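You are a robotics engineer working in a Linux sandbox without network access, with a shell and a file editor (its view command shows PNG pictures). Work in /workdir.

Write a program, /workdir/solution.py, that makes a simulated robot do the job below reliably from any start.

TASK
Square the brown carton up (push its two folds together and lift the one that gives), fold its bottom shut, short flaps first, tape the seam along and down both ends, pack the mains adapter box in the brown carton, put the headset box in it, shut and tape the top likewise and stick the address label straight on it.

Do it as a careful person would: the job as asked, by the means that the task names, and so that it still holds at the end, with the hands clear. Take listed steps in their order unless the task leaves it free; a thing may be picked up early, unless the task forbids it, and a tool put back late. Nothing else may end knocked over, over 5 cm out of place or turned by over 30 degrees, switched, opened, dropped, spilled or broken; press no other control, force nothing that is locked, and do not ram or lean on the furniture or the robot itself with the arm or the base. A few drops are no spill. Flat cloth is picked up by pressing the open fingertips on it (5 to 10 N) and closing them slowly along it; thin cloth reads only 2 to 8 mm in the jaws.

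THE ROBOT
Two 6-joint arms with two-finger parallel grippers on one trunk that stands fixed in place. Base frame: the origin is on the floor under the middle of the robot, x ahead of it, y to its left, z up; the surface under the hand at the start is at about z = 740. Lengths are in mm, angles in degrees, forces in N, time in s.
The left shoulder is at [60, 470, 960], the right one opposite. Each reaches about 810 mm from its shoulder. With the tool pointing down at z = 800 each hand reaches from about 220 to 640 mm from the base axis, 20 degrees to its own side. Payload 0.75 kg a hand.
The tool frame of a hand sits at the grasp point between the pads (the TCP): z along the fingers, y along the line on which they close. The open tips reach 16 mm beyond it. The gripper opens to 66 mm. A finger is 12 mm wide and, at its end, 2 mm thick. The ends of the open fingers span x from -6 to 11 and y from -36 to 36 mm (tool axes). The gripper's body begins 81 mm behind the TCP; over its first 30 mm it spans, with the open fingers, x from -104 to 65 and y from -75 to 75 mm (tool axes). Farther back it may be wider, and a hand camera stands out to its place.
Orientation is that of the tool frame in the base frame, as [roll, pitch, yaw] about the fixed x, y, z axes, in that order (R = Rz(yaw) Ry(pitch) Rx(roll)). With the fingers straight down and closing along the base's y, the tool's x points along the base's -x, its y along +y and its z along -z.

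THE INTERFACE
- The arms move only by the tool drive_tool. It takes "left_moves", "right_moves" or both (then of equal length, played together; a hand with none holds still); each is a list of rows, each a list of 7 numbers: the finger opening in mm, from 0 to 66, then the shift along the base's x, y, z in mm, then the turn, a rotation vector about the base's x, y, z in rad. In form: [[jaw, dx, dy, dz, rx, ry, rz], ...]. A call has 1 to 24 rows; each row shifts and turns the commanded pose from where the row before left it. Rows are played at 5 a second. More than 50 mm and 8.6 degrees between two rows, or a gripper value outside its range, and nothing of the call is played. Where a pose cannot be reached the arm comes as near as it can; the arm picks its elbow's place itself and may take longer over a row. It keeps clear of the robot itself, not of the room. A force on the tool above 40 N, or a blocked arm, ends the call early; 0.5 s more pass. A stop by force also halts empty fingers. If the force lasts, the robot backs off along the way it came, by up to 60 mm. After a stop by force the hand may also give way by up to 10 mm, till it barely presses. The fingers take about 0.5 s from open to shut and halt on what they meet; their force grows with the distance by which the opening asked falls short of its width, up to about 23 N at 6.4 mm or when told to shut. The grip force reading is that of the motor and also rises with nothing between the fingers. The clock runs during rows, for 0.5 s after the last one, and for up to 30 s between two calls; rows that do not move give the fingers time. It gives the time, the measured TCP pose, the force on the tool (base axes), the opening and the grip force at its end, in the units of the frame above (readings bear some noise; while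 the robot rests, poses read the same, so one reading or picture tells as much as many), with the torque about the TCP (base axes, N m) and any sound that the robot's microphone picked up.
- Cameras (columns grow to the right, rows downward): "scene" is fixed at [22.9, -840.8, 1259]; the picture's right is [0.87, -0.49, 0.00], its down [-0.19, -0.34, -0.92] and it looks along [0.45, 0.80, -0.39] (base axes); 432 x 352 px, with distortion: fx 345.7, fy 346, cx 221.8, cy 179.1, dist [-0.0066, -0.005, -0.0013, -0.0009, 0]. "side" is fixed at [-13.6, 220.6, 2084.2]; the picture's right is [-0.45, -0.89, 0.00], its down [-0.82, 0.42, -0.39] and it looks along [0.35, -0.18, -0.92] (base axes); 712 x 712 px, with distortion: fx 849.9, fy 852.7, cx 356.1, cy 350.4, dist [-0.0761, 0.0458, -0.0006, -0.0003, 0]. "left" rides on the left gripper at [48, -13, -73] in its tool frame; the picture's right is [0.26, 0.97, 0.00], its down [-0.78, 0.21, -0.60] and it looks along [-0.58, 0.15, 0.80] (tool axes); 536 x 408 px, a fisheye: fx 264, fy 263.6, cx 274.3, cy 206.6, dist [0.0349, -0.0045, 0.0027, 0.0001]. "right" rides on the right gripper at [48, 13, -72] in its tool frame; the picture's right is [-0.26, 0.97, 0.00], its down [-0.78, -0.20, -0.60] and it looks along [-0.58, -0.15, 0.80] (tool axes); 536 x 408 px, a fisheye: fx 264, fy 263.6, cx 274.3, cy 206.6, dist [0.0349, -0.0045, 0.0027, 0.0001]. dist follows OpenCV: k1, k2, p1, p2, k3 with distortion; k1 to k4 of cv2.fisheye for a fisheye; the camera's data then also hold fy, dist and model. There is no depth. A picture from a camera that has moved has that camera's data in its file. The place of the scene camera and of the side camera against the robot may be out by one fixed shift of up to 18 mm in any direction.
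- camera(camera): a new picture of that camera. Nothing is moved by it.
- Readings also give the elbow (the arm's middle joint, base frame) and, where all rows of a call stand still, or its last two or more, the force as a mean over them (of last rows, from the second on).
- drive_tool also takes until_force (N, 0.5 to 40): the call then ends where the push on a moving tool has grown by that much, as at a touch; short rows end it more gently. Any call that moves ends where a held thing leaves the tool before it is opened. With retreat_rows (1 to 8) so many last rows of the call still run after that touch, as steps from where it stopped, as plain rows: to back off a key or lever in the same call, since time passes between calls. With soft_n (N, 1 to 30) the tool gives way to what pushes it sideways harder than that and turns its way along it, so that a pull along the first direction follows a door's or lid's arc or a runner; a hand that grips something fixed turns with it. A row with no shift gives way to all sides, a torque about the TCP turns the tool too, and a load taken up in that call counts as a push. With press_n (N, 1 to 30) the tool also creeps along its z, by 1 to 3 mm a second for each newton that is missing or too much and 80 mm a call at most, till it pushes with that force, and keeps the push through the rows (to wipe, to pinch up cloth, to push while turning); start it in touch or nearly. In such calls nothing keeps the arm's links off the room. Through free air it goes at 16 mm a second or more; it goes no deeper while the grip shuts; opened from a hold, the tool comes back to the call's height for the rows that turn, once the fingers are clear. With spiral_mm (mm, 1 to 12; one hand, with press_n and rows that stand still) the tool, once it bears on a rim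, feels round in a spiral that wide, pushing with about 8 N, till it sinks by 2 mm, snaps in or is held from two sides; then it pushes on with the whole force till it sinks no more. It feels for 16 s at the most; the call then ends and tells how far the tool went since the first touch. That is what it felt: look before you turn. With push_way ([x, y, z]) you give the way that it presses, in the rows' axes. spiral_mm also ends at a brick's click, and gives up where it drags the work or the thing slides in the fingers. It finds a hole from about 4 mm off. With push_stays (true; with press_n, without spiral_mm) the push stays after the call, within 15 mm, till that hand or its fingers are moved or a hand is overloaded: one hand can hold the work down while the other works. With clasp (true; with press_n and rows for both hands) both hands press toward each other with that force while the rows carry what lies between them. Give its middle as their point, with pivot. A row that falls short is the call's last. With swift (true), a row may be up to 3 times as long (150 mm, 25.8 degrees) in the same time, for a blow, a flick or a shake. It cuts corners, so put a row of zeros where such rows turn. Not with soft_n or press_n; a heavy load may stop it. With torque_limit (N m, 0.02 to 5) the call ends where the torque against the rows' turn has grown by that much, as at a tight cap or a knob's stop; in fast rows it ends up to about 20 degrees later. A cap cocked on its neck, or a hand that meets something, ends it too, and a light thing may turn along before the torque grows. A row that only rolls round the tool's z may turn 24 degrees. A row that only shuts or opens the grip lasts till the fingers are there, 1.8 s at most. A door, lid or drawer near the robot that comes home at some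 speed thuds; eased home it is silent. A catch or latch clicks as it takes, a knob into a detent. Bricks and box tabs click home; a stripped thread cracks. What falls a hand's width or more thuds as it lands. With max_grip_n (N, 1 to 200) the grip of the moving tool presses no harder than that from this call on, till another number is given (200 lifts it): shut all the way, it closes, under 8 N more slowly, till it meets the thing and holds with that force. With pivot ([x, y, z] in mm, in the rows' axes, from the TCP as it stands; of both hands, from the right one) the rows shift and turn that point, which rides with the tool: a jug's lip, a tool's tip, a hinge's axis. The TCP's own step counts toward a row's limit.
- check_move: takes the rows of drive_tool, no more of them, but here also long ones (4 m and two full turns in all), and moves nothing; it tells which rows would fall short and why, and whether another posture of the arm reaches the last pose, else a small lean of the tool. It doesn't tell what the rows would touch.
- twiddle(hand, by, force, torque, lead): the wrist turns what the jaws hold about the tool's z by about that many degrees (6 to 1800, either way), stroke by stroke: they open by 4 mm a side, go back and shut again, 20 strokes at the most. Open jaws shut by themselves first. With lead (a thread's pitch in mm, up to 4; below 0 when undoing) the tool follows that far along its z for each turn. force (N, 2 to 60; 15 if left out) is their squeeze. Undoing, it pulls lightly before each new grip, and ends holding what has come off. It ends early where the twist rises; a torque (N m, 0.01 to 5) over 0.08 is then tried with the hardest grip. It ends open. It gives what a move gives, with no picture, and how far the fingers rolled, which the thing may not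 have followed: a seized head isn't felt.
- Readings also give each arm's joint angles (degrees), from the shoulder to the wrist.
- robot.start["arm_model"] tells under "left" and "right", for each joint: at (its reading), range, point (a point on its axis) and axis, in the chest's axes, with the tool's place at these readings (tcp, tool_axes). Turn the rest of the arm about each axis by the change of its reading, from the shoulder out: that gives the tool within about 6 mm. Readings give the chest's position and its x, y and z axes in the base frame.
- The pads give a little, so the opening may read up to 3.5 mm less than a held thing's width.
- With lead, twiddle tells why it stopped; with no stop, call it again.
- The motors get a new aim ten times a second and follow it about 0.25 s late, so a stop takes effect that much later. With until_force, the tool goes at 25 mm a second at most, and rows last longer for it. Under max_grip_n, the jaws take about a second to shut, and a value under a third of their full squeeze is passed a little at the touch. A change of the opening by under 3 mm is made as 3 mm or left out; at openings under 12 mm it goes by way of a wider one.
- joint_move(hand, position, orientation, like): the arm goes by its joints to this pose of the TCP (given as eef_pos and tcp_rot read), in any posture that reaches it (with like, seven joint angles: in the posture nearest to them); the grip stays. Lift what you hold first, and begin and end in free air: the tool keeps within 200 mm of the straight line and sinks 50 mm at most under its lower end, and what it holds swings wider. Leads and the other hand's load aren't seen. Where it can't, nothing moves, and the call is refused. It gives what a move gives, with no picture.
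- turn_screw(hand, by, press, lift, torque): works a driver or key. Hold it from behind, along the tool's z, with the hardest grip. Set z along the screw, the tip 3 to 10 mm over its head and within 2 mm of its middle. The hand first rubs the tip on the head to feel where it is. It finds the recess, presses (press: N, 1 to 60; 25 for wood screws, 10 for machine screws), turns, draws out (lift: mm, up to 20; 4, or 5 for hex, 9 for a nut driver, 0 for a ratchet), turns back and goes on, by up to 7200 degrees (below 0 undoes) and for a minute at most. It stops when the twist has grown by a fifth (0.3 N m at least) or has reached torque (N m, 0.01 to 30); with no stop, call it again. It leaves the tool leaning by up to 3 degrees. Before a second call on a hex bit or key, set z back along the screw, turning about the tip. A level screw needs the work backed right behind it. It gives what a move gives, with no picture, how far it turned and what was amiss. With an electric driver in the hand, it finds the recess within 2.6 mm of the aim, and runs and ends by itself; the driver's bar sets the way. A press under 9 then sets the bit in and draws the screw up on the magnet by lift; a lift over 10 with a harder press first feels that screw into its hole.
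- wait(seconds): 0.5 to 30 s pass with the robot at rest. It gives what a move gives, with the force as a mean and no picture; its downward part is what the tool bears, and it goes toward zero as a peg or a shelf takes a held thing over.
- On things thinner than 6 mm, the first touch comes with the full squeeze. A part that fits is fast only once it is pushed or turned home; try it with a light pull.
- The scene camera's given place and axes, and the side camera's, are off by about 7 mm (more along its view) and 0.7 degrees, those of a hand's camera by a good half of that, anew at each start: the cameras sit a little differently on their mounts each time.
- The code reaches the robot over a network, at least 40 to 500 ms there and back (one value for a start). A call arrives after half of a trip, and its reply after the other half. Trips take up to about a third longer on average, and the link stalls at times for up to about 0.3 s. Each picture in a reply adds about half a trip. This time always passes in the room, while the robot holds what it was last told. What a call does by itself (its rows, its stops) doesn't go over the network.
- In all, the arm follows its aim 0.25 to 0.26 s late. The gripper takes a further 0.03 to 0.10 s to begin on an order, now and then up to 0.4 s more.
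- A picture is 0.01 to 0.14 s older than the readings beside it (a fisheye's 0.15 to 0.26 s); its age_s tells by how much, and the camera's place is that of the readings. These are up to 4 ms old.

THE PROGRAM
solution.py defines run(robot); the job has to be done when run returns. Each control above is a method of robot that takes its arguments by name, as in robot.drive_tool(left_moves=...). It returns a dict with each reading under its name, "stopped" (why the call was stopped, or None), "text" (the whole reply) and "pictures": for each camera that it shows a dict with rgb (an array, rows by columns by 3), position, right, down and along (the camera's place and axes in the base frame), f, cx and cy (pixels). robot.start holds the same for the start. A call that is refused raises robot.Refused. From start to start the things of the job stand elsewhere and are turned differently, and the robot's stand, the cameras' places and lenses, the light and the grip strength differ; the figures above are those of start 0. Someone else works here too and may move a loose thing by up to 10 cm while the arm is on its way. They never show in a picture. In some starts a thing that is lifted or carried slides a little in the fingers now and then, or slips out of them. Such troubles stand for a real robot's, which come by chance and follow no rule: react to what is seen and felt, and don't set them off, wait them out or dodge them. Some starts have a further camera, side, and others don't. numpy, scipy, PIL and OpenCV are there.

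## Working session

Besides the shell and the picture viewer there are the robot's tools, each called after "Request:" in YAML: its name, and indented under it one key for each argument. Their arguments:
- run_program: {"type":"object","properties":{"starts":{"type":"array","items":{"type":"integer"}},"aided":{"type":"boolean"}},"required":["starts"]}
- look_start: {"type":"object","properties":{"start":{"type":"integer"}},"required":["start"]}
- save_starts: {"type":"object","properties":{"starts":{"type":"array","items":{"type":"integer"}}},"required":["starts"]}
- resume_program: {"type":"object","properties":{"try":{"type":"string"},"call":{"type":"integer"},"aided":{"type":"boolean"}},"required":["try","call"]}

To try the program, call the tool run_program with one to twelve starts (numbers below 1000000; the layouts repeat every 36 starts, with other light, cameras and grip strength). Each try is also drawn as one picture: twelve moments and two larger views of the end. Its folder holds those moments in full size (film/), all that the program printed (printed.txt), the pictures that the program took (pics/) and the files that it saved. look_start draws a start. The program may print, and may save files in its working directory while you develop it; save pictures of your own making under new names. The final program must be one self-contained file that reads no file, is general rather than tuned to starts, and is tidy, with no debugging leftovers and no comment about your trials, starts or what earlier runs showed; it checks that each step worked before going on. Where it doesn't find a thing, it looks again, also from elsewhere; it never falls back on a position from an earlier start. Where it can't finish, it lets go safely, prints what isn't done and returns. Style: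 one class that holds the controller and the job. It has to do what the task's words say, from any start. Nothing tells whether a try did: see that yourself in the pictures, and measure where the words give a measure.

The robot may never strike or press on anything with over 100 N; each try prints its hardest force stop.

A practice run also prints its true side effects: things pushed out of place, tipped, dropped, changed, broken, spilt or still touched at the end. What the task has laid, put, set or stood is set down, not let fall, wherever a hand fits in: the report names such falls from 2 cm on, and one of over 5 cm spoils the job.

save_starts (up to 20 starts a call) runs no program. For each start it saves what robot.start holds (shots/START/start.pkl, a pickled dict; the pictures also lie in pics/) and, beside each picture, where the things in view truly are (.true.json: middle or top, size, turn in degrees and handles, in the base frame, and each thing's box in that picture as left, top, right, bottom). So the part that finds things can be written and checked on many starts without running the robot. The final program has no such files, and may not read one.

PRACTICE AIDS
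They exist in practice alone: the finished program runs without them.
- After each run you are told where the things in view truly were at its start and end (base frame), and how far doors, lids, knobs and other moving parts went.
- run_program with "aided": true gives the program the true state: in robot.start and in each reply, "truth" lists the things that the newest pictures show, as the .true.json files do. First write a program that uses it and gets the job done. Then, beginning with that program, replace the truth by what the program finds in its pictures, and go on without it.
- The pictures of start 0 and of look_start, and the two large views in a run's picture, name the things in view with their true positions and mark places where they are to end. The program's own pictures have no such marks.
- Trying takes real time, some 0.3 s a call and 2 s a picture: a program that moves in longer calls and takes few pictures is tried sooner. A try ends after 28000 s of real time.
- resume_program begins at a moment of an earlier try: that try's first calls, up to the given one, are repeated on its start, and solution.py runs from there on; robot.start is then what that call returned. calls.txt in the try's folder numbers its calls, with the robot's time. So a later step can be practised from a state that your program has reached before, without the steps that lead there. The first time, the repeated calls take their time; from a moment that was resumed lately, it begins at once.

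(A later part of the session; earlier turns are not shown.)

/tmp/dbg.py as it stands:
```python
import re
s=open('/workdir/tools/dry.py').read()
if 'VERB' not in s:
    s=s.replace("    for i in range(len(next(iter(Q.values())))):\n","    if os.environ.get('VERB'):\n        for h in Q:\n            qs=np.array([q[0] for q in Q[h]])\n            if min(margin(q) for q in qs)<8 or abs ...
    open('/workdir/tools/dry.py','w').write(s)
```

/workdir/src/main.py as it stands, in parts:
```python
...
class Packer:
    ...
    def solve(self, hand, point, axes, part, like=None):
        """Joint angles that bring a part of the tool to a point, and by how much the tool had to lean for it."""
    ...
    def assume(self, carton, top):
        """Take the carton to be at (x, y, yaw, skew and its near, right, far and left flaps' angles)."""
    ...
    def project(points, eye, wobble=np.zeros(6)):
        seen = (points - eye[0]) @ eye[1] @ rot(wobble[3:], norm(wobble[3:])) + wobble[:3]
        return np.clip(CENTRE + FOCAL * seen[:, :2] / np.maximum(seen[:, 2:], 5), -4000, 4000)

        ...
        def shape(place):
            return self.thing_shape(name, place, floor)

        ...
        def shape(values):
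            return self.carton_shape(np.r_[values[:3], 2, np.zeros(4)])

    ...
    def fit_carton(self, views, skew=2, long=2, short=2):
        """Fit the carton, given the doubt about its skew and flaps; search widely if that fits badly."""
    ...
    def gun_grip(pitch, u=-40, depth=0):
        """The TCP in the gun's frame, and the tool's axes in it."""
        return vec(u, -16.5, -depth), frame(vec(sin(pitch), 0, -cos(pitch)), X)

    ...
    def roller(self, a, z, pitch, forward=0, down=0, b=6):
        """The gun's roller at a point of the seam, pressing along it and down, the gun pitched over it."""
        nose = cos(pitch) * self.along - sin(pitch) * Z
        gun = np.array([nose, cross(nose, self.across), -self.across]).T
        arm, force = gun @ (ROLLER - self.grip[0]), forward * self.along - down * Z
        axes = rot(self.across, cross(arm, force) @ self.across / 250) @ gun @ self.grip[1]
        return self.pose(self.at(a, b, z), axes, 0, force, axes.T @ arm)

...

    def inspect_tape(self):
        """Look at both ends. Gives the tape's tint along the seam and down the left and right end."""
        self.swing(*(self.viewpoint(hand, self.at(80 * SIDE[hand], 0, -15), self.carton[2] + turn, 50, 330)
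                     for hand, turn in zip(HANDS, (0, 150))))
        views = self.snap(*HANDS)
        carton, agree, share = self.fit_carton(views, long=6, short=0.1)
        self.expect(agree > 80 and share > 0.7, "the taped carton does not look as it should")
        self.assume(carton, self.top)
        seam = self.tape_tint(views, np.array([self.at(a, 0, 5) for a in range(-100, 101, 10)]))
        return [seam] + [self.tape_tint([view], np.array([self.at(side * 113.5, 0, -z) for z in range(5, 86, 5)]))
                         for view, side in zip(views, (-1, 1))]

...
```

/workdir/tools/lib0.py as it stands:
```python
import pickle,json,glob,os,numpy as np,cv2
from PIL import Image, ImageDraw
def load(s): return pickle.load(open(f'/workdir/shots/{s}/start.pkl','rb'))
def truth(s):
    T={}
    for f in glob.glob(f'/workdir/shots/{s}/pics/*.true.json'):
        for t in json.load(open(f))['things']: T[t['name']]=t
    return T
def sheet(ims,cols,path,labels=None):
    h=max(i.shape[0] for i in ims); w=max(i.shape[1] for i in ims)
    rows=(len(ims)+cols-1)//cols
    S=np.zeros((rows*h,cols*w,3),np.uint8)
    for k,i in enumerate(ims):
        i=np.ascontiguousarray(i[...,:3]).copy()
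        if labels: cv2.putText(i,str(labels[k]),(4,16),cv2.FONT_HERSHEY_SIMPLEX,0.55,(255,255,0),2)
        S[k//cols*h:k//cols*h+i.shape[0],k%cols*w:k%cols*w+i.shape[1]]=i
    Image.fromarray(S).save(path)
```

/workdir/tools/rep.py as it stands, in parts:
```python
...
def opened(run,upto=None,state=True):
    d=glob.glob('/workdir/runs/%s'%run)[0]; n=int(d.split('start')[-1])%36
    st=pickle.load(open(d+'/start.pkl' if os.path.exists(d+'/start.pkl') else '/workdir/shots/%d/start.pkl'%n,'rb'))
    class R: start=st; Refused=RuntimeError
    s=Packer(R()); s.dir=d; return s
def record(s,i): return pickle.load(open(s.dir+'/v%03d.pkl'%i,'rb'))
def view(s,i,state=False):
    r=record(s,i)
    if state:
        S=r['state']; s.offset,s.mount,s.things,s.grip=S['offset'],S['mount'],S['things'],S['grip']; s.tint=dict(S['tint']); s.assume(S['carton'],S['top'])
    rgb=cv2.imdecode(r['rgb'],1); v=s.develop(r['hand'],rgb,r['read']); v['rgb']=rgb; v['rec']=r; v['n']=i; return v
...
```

View /workdir/view/a.png

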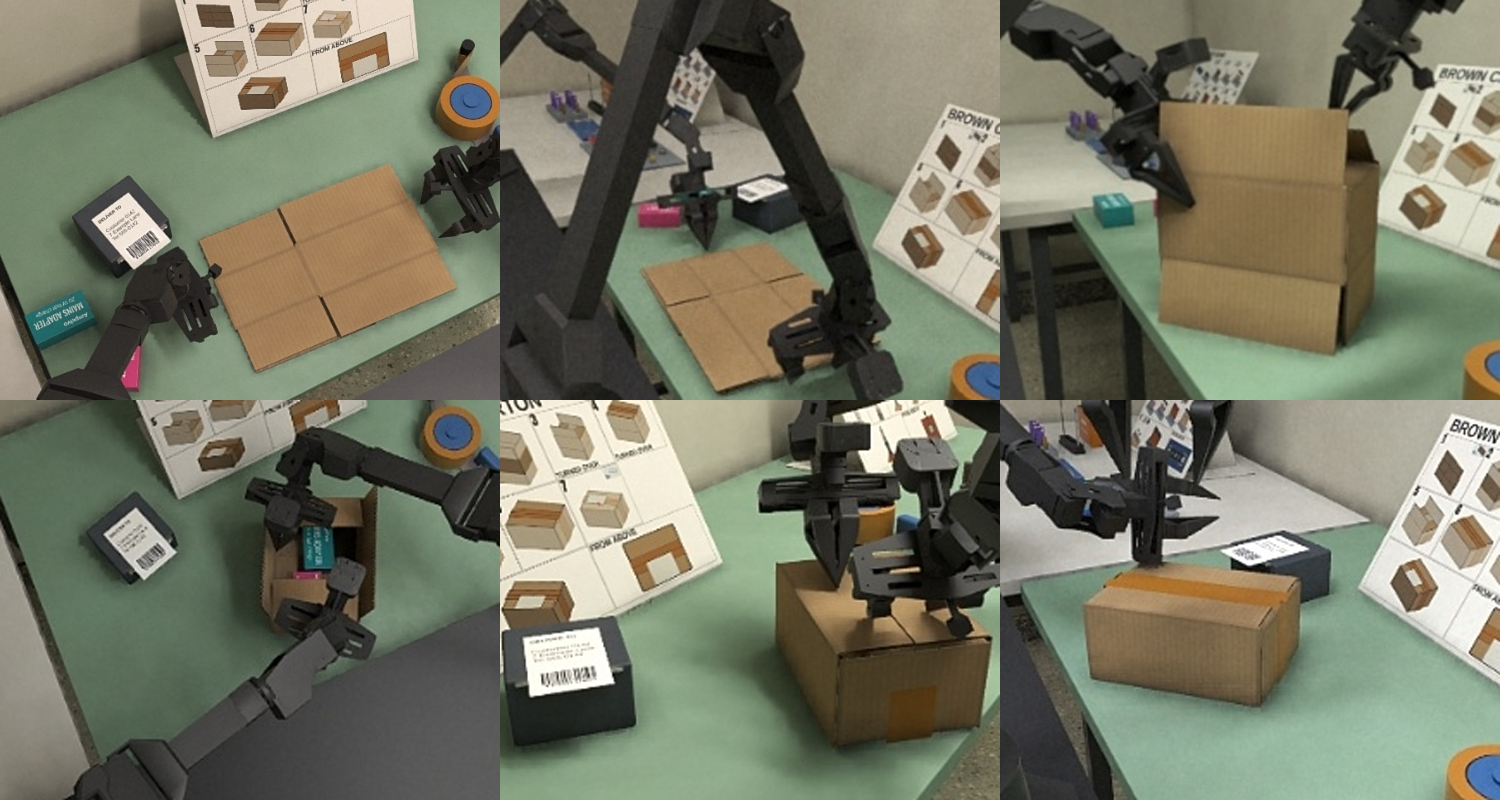

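```bash
cd /workdir; cat > /tmp/a.py <<'EOF'
import sys; sys.path.insert(0,'/workdir/tools')
from rep import *
for r,g in(('085_start39',(52.5,-39.9,-1.6)),('085_start58',(48.2,-44.3,12)),('085_start56',(52.6,-50,4.4))):
    s=opened(r); s.__dict__.update({k:v for k,v in pickle.load(open(s.dir+'/ck_11.pkl','rb')).items() if k in s.__dict__}); s.grip=s.gun_grip(*g)
    if '39' in r: s.assume(vec(411,-98,-42,90),UPRIGHT)
    for st in((200,20,85),(125,-58,112),(104,15,98),(50,15,85),(-85,15,47),(-125,-8,30)):
        print(r[4:],st,*s.solve('right',*s.roller(*st)[:3]))
import cv2,glob
fs=sorted(glob.glob('/workdir/runs/085_start39/*fail*'))[2:6]
cv2.imwrite('/workdir/view/a.png',np.hstack([cv2.resize(cv2.imread(f)[100:500,100:600] if 'side' in f else cv2.imread(f)[40:290,70:390],(500,400),interpolation=2) for f in fs[:3]]))
EOF
python3 /tmp/a.py
```

```text
start39 (200, 20, 85) [ 19.2  18.2  76.2  17.4  51.2 -37.2] 0
start39 (125, -58, 112) [ 11.1  31.8  77.1  45.4  58.  -49.9] 0
start39 (104, 15, 98) [ 21.4  16.7  81.3  27.6  53.2 -34.9] 0
start39 (50, 15, 85) [ 38.4   8.5  91.    2.8  42.8 -12.7] 0
start39 (-85, 15, 47) [ 83.3  27.4  76.1 -56.7  71.7  36.9] 0
start39 (-125, -8, 30) [ 92.7  48.7  56.7 -66.6  86.8  34.7] 0
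start58 (200, 20, 85) [ 20.9   8.1  91.6  17.8  40.9 -34.2] 0
start58 (125, -58, 112) [ 11.5  21.5  95.5  54.2  47.  -56.9] 0
start58 (104, 15, 98) [ 23.7   7.2  95.7  29.1  42.3 -32.8] 0
start58 (50, 15, 85) [43.1  2.5 99.9 -5.5 35.8  0.5] 0
start58 (-85, 15, 47) [ 86.6  30.6  71.4 -58.7  75.2  40.5] 0
start58 (-125, -8, 30) [ 94.6  55.8  43.5 -67.6  91.   31.4] 0
start56 (200, 20, 85) [ 21.7   7.4  89.6  12.6  47.  -28.9] 0
start56 (125, -58, 112) [ 11.3  20.5  94.1  47.8  50.8 -51. ] 0
start56 (104, 15, 98) [ 24.    6.7  93.4  24.1  48.2 -27.7] 0
start56 (50, 15, 85) [43.9  2.3 97.1 -6.4 43.3  2.1] 0
start56 (-85, 15, 47) [ 87.4  33.3  64.6 -55.1  82.   37.2] 0
start56 (-125, -8, 30) [ 95.4  60.3  32.9 -65.9  97.5  26.8] 1
```

View /workdir/view/a.png

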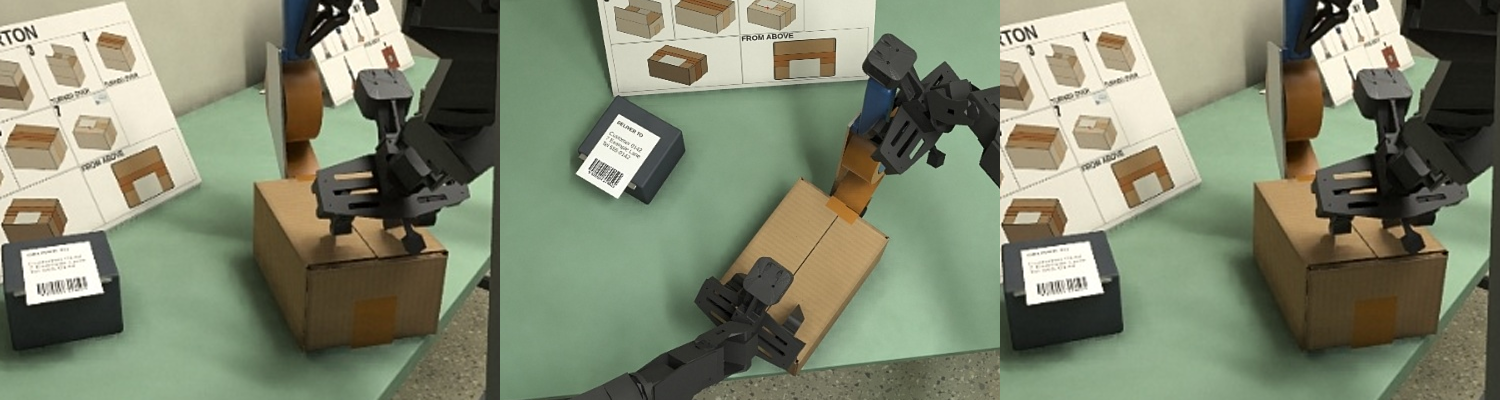

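```bash
cd /workdir; cat > tools/ends.py <<'EOF'
"""ends.py RUN... : rectified end walls and tops from the inspect_tape views"""
import sys; sys.path.insert(0,'/workdir/tools')
from rep import *
rows=[]
for r in sys.argv[1:]:
    s=opened(r); row=[]
    for f in sorted(glob.glob(s.dir+'/v*.pkl')):
        i=int(f[-7:-4])
        if 'inspect_tape' not in record(s,i)['by']: continue
        v=view(s,i,True); s.assume(s.fit_carton([v],short=.1)[0],s.top); side=SIDE[v['hand']]
        P=np.array([[s.at(side*(113.5+min(z,0)),b,5-max(z,0)) for b in np.arange(-80,80,.7)] for z in np.arange(-60,115,.7)]); px=s.project(P.reshape(-1,3),s.eye(v)).reshape(*P.shape[:2],2).astype(np.float32)
        im=cv2.remap(cv2.remap(v['rgb'],*s.lens[v['hand']],1),px,None,cv2.INTER_CUBIC); im=np.clip(im*(170/np.percentile(im[100:230,...,0],80)),0,255).astype(np.uint8)
        for z in range(0,101,25): cv2.line(im,(0,int((z+65)/.7)),(12,int((z+65)/.7)),(255,255,255))
        cv2.putText(im,'%s %s %s'%(r[9:],'bot' if s.top==SLEEVE else 'top',v['hand']),(3,14),0,.5,(0,0,255),1); row.append(im)
    rows+=row
c=min(6,len(rows)); rows+=[rows[0]*0]*(-len(rows)%c)
cv2.imwrite('/workdir/view/a.png',np.vstack([np.hstack(rows[i:i+c]) for i in range(0,len(rows),c)])[...,::-1])
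EOF
python3 tools/ends.py 085_start56 085_start58 083_start17
```

```text
(no output)
```

View /workdir/view/a.png

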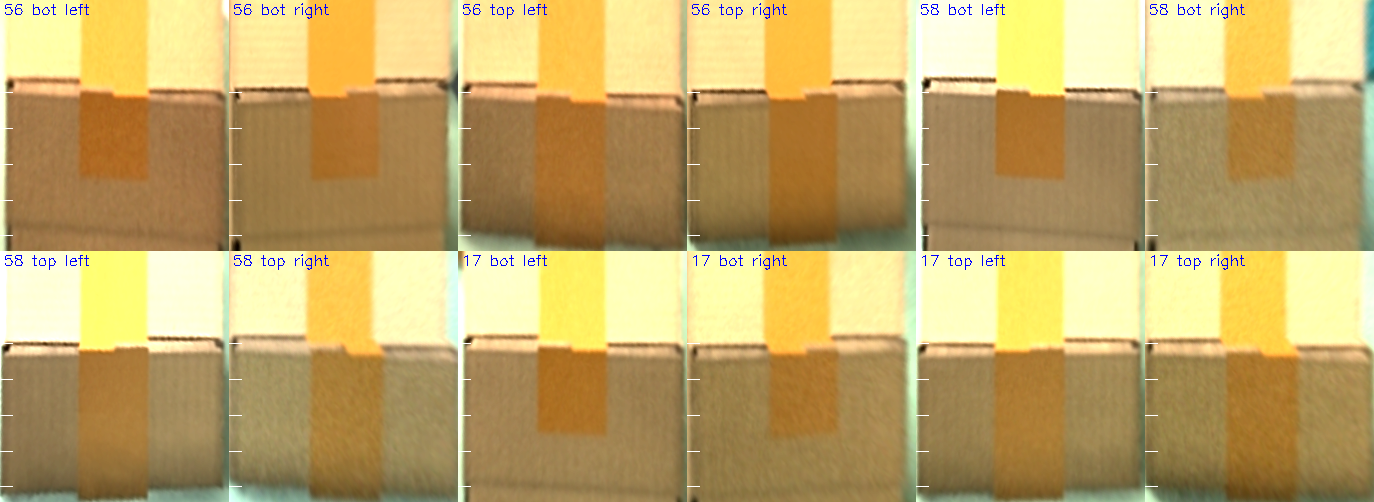

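```bash
cd /workdir; wc -l src/main.py tools/*.py
```

```text
  1530 src/main.py
     5 tools/callat.py
   120 tools/dbg.py
   170 tools/dev.py
   144 tools/dev_old.py
    47 tools/dry.py
    21 tools/e1.py
    42 tools/e2.py
    31 tools/e3.py
     8 tools/edlib.py
    17 tools/ends.py
    11 tools/film.py
    32 tools/geo.py
    11 tools/gun.py
    16 tools/gv.py
   149 tools/job.py
    19 tools/kfit.py
    25 tools/layouts.py
    17 tools/lib0.py
    27 tools/mock.py
    11 tools/rect.py
    34 tools/rep.py
    35 tools/scan.py
    23 tools/servo.py
     9 tools/sh.py
    11 tools/show.py
    92 tools/sq.py
    13 tools/v.py
    12 tools/vb.py
    12 tools/vv.py
  2694 total
```

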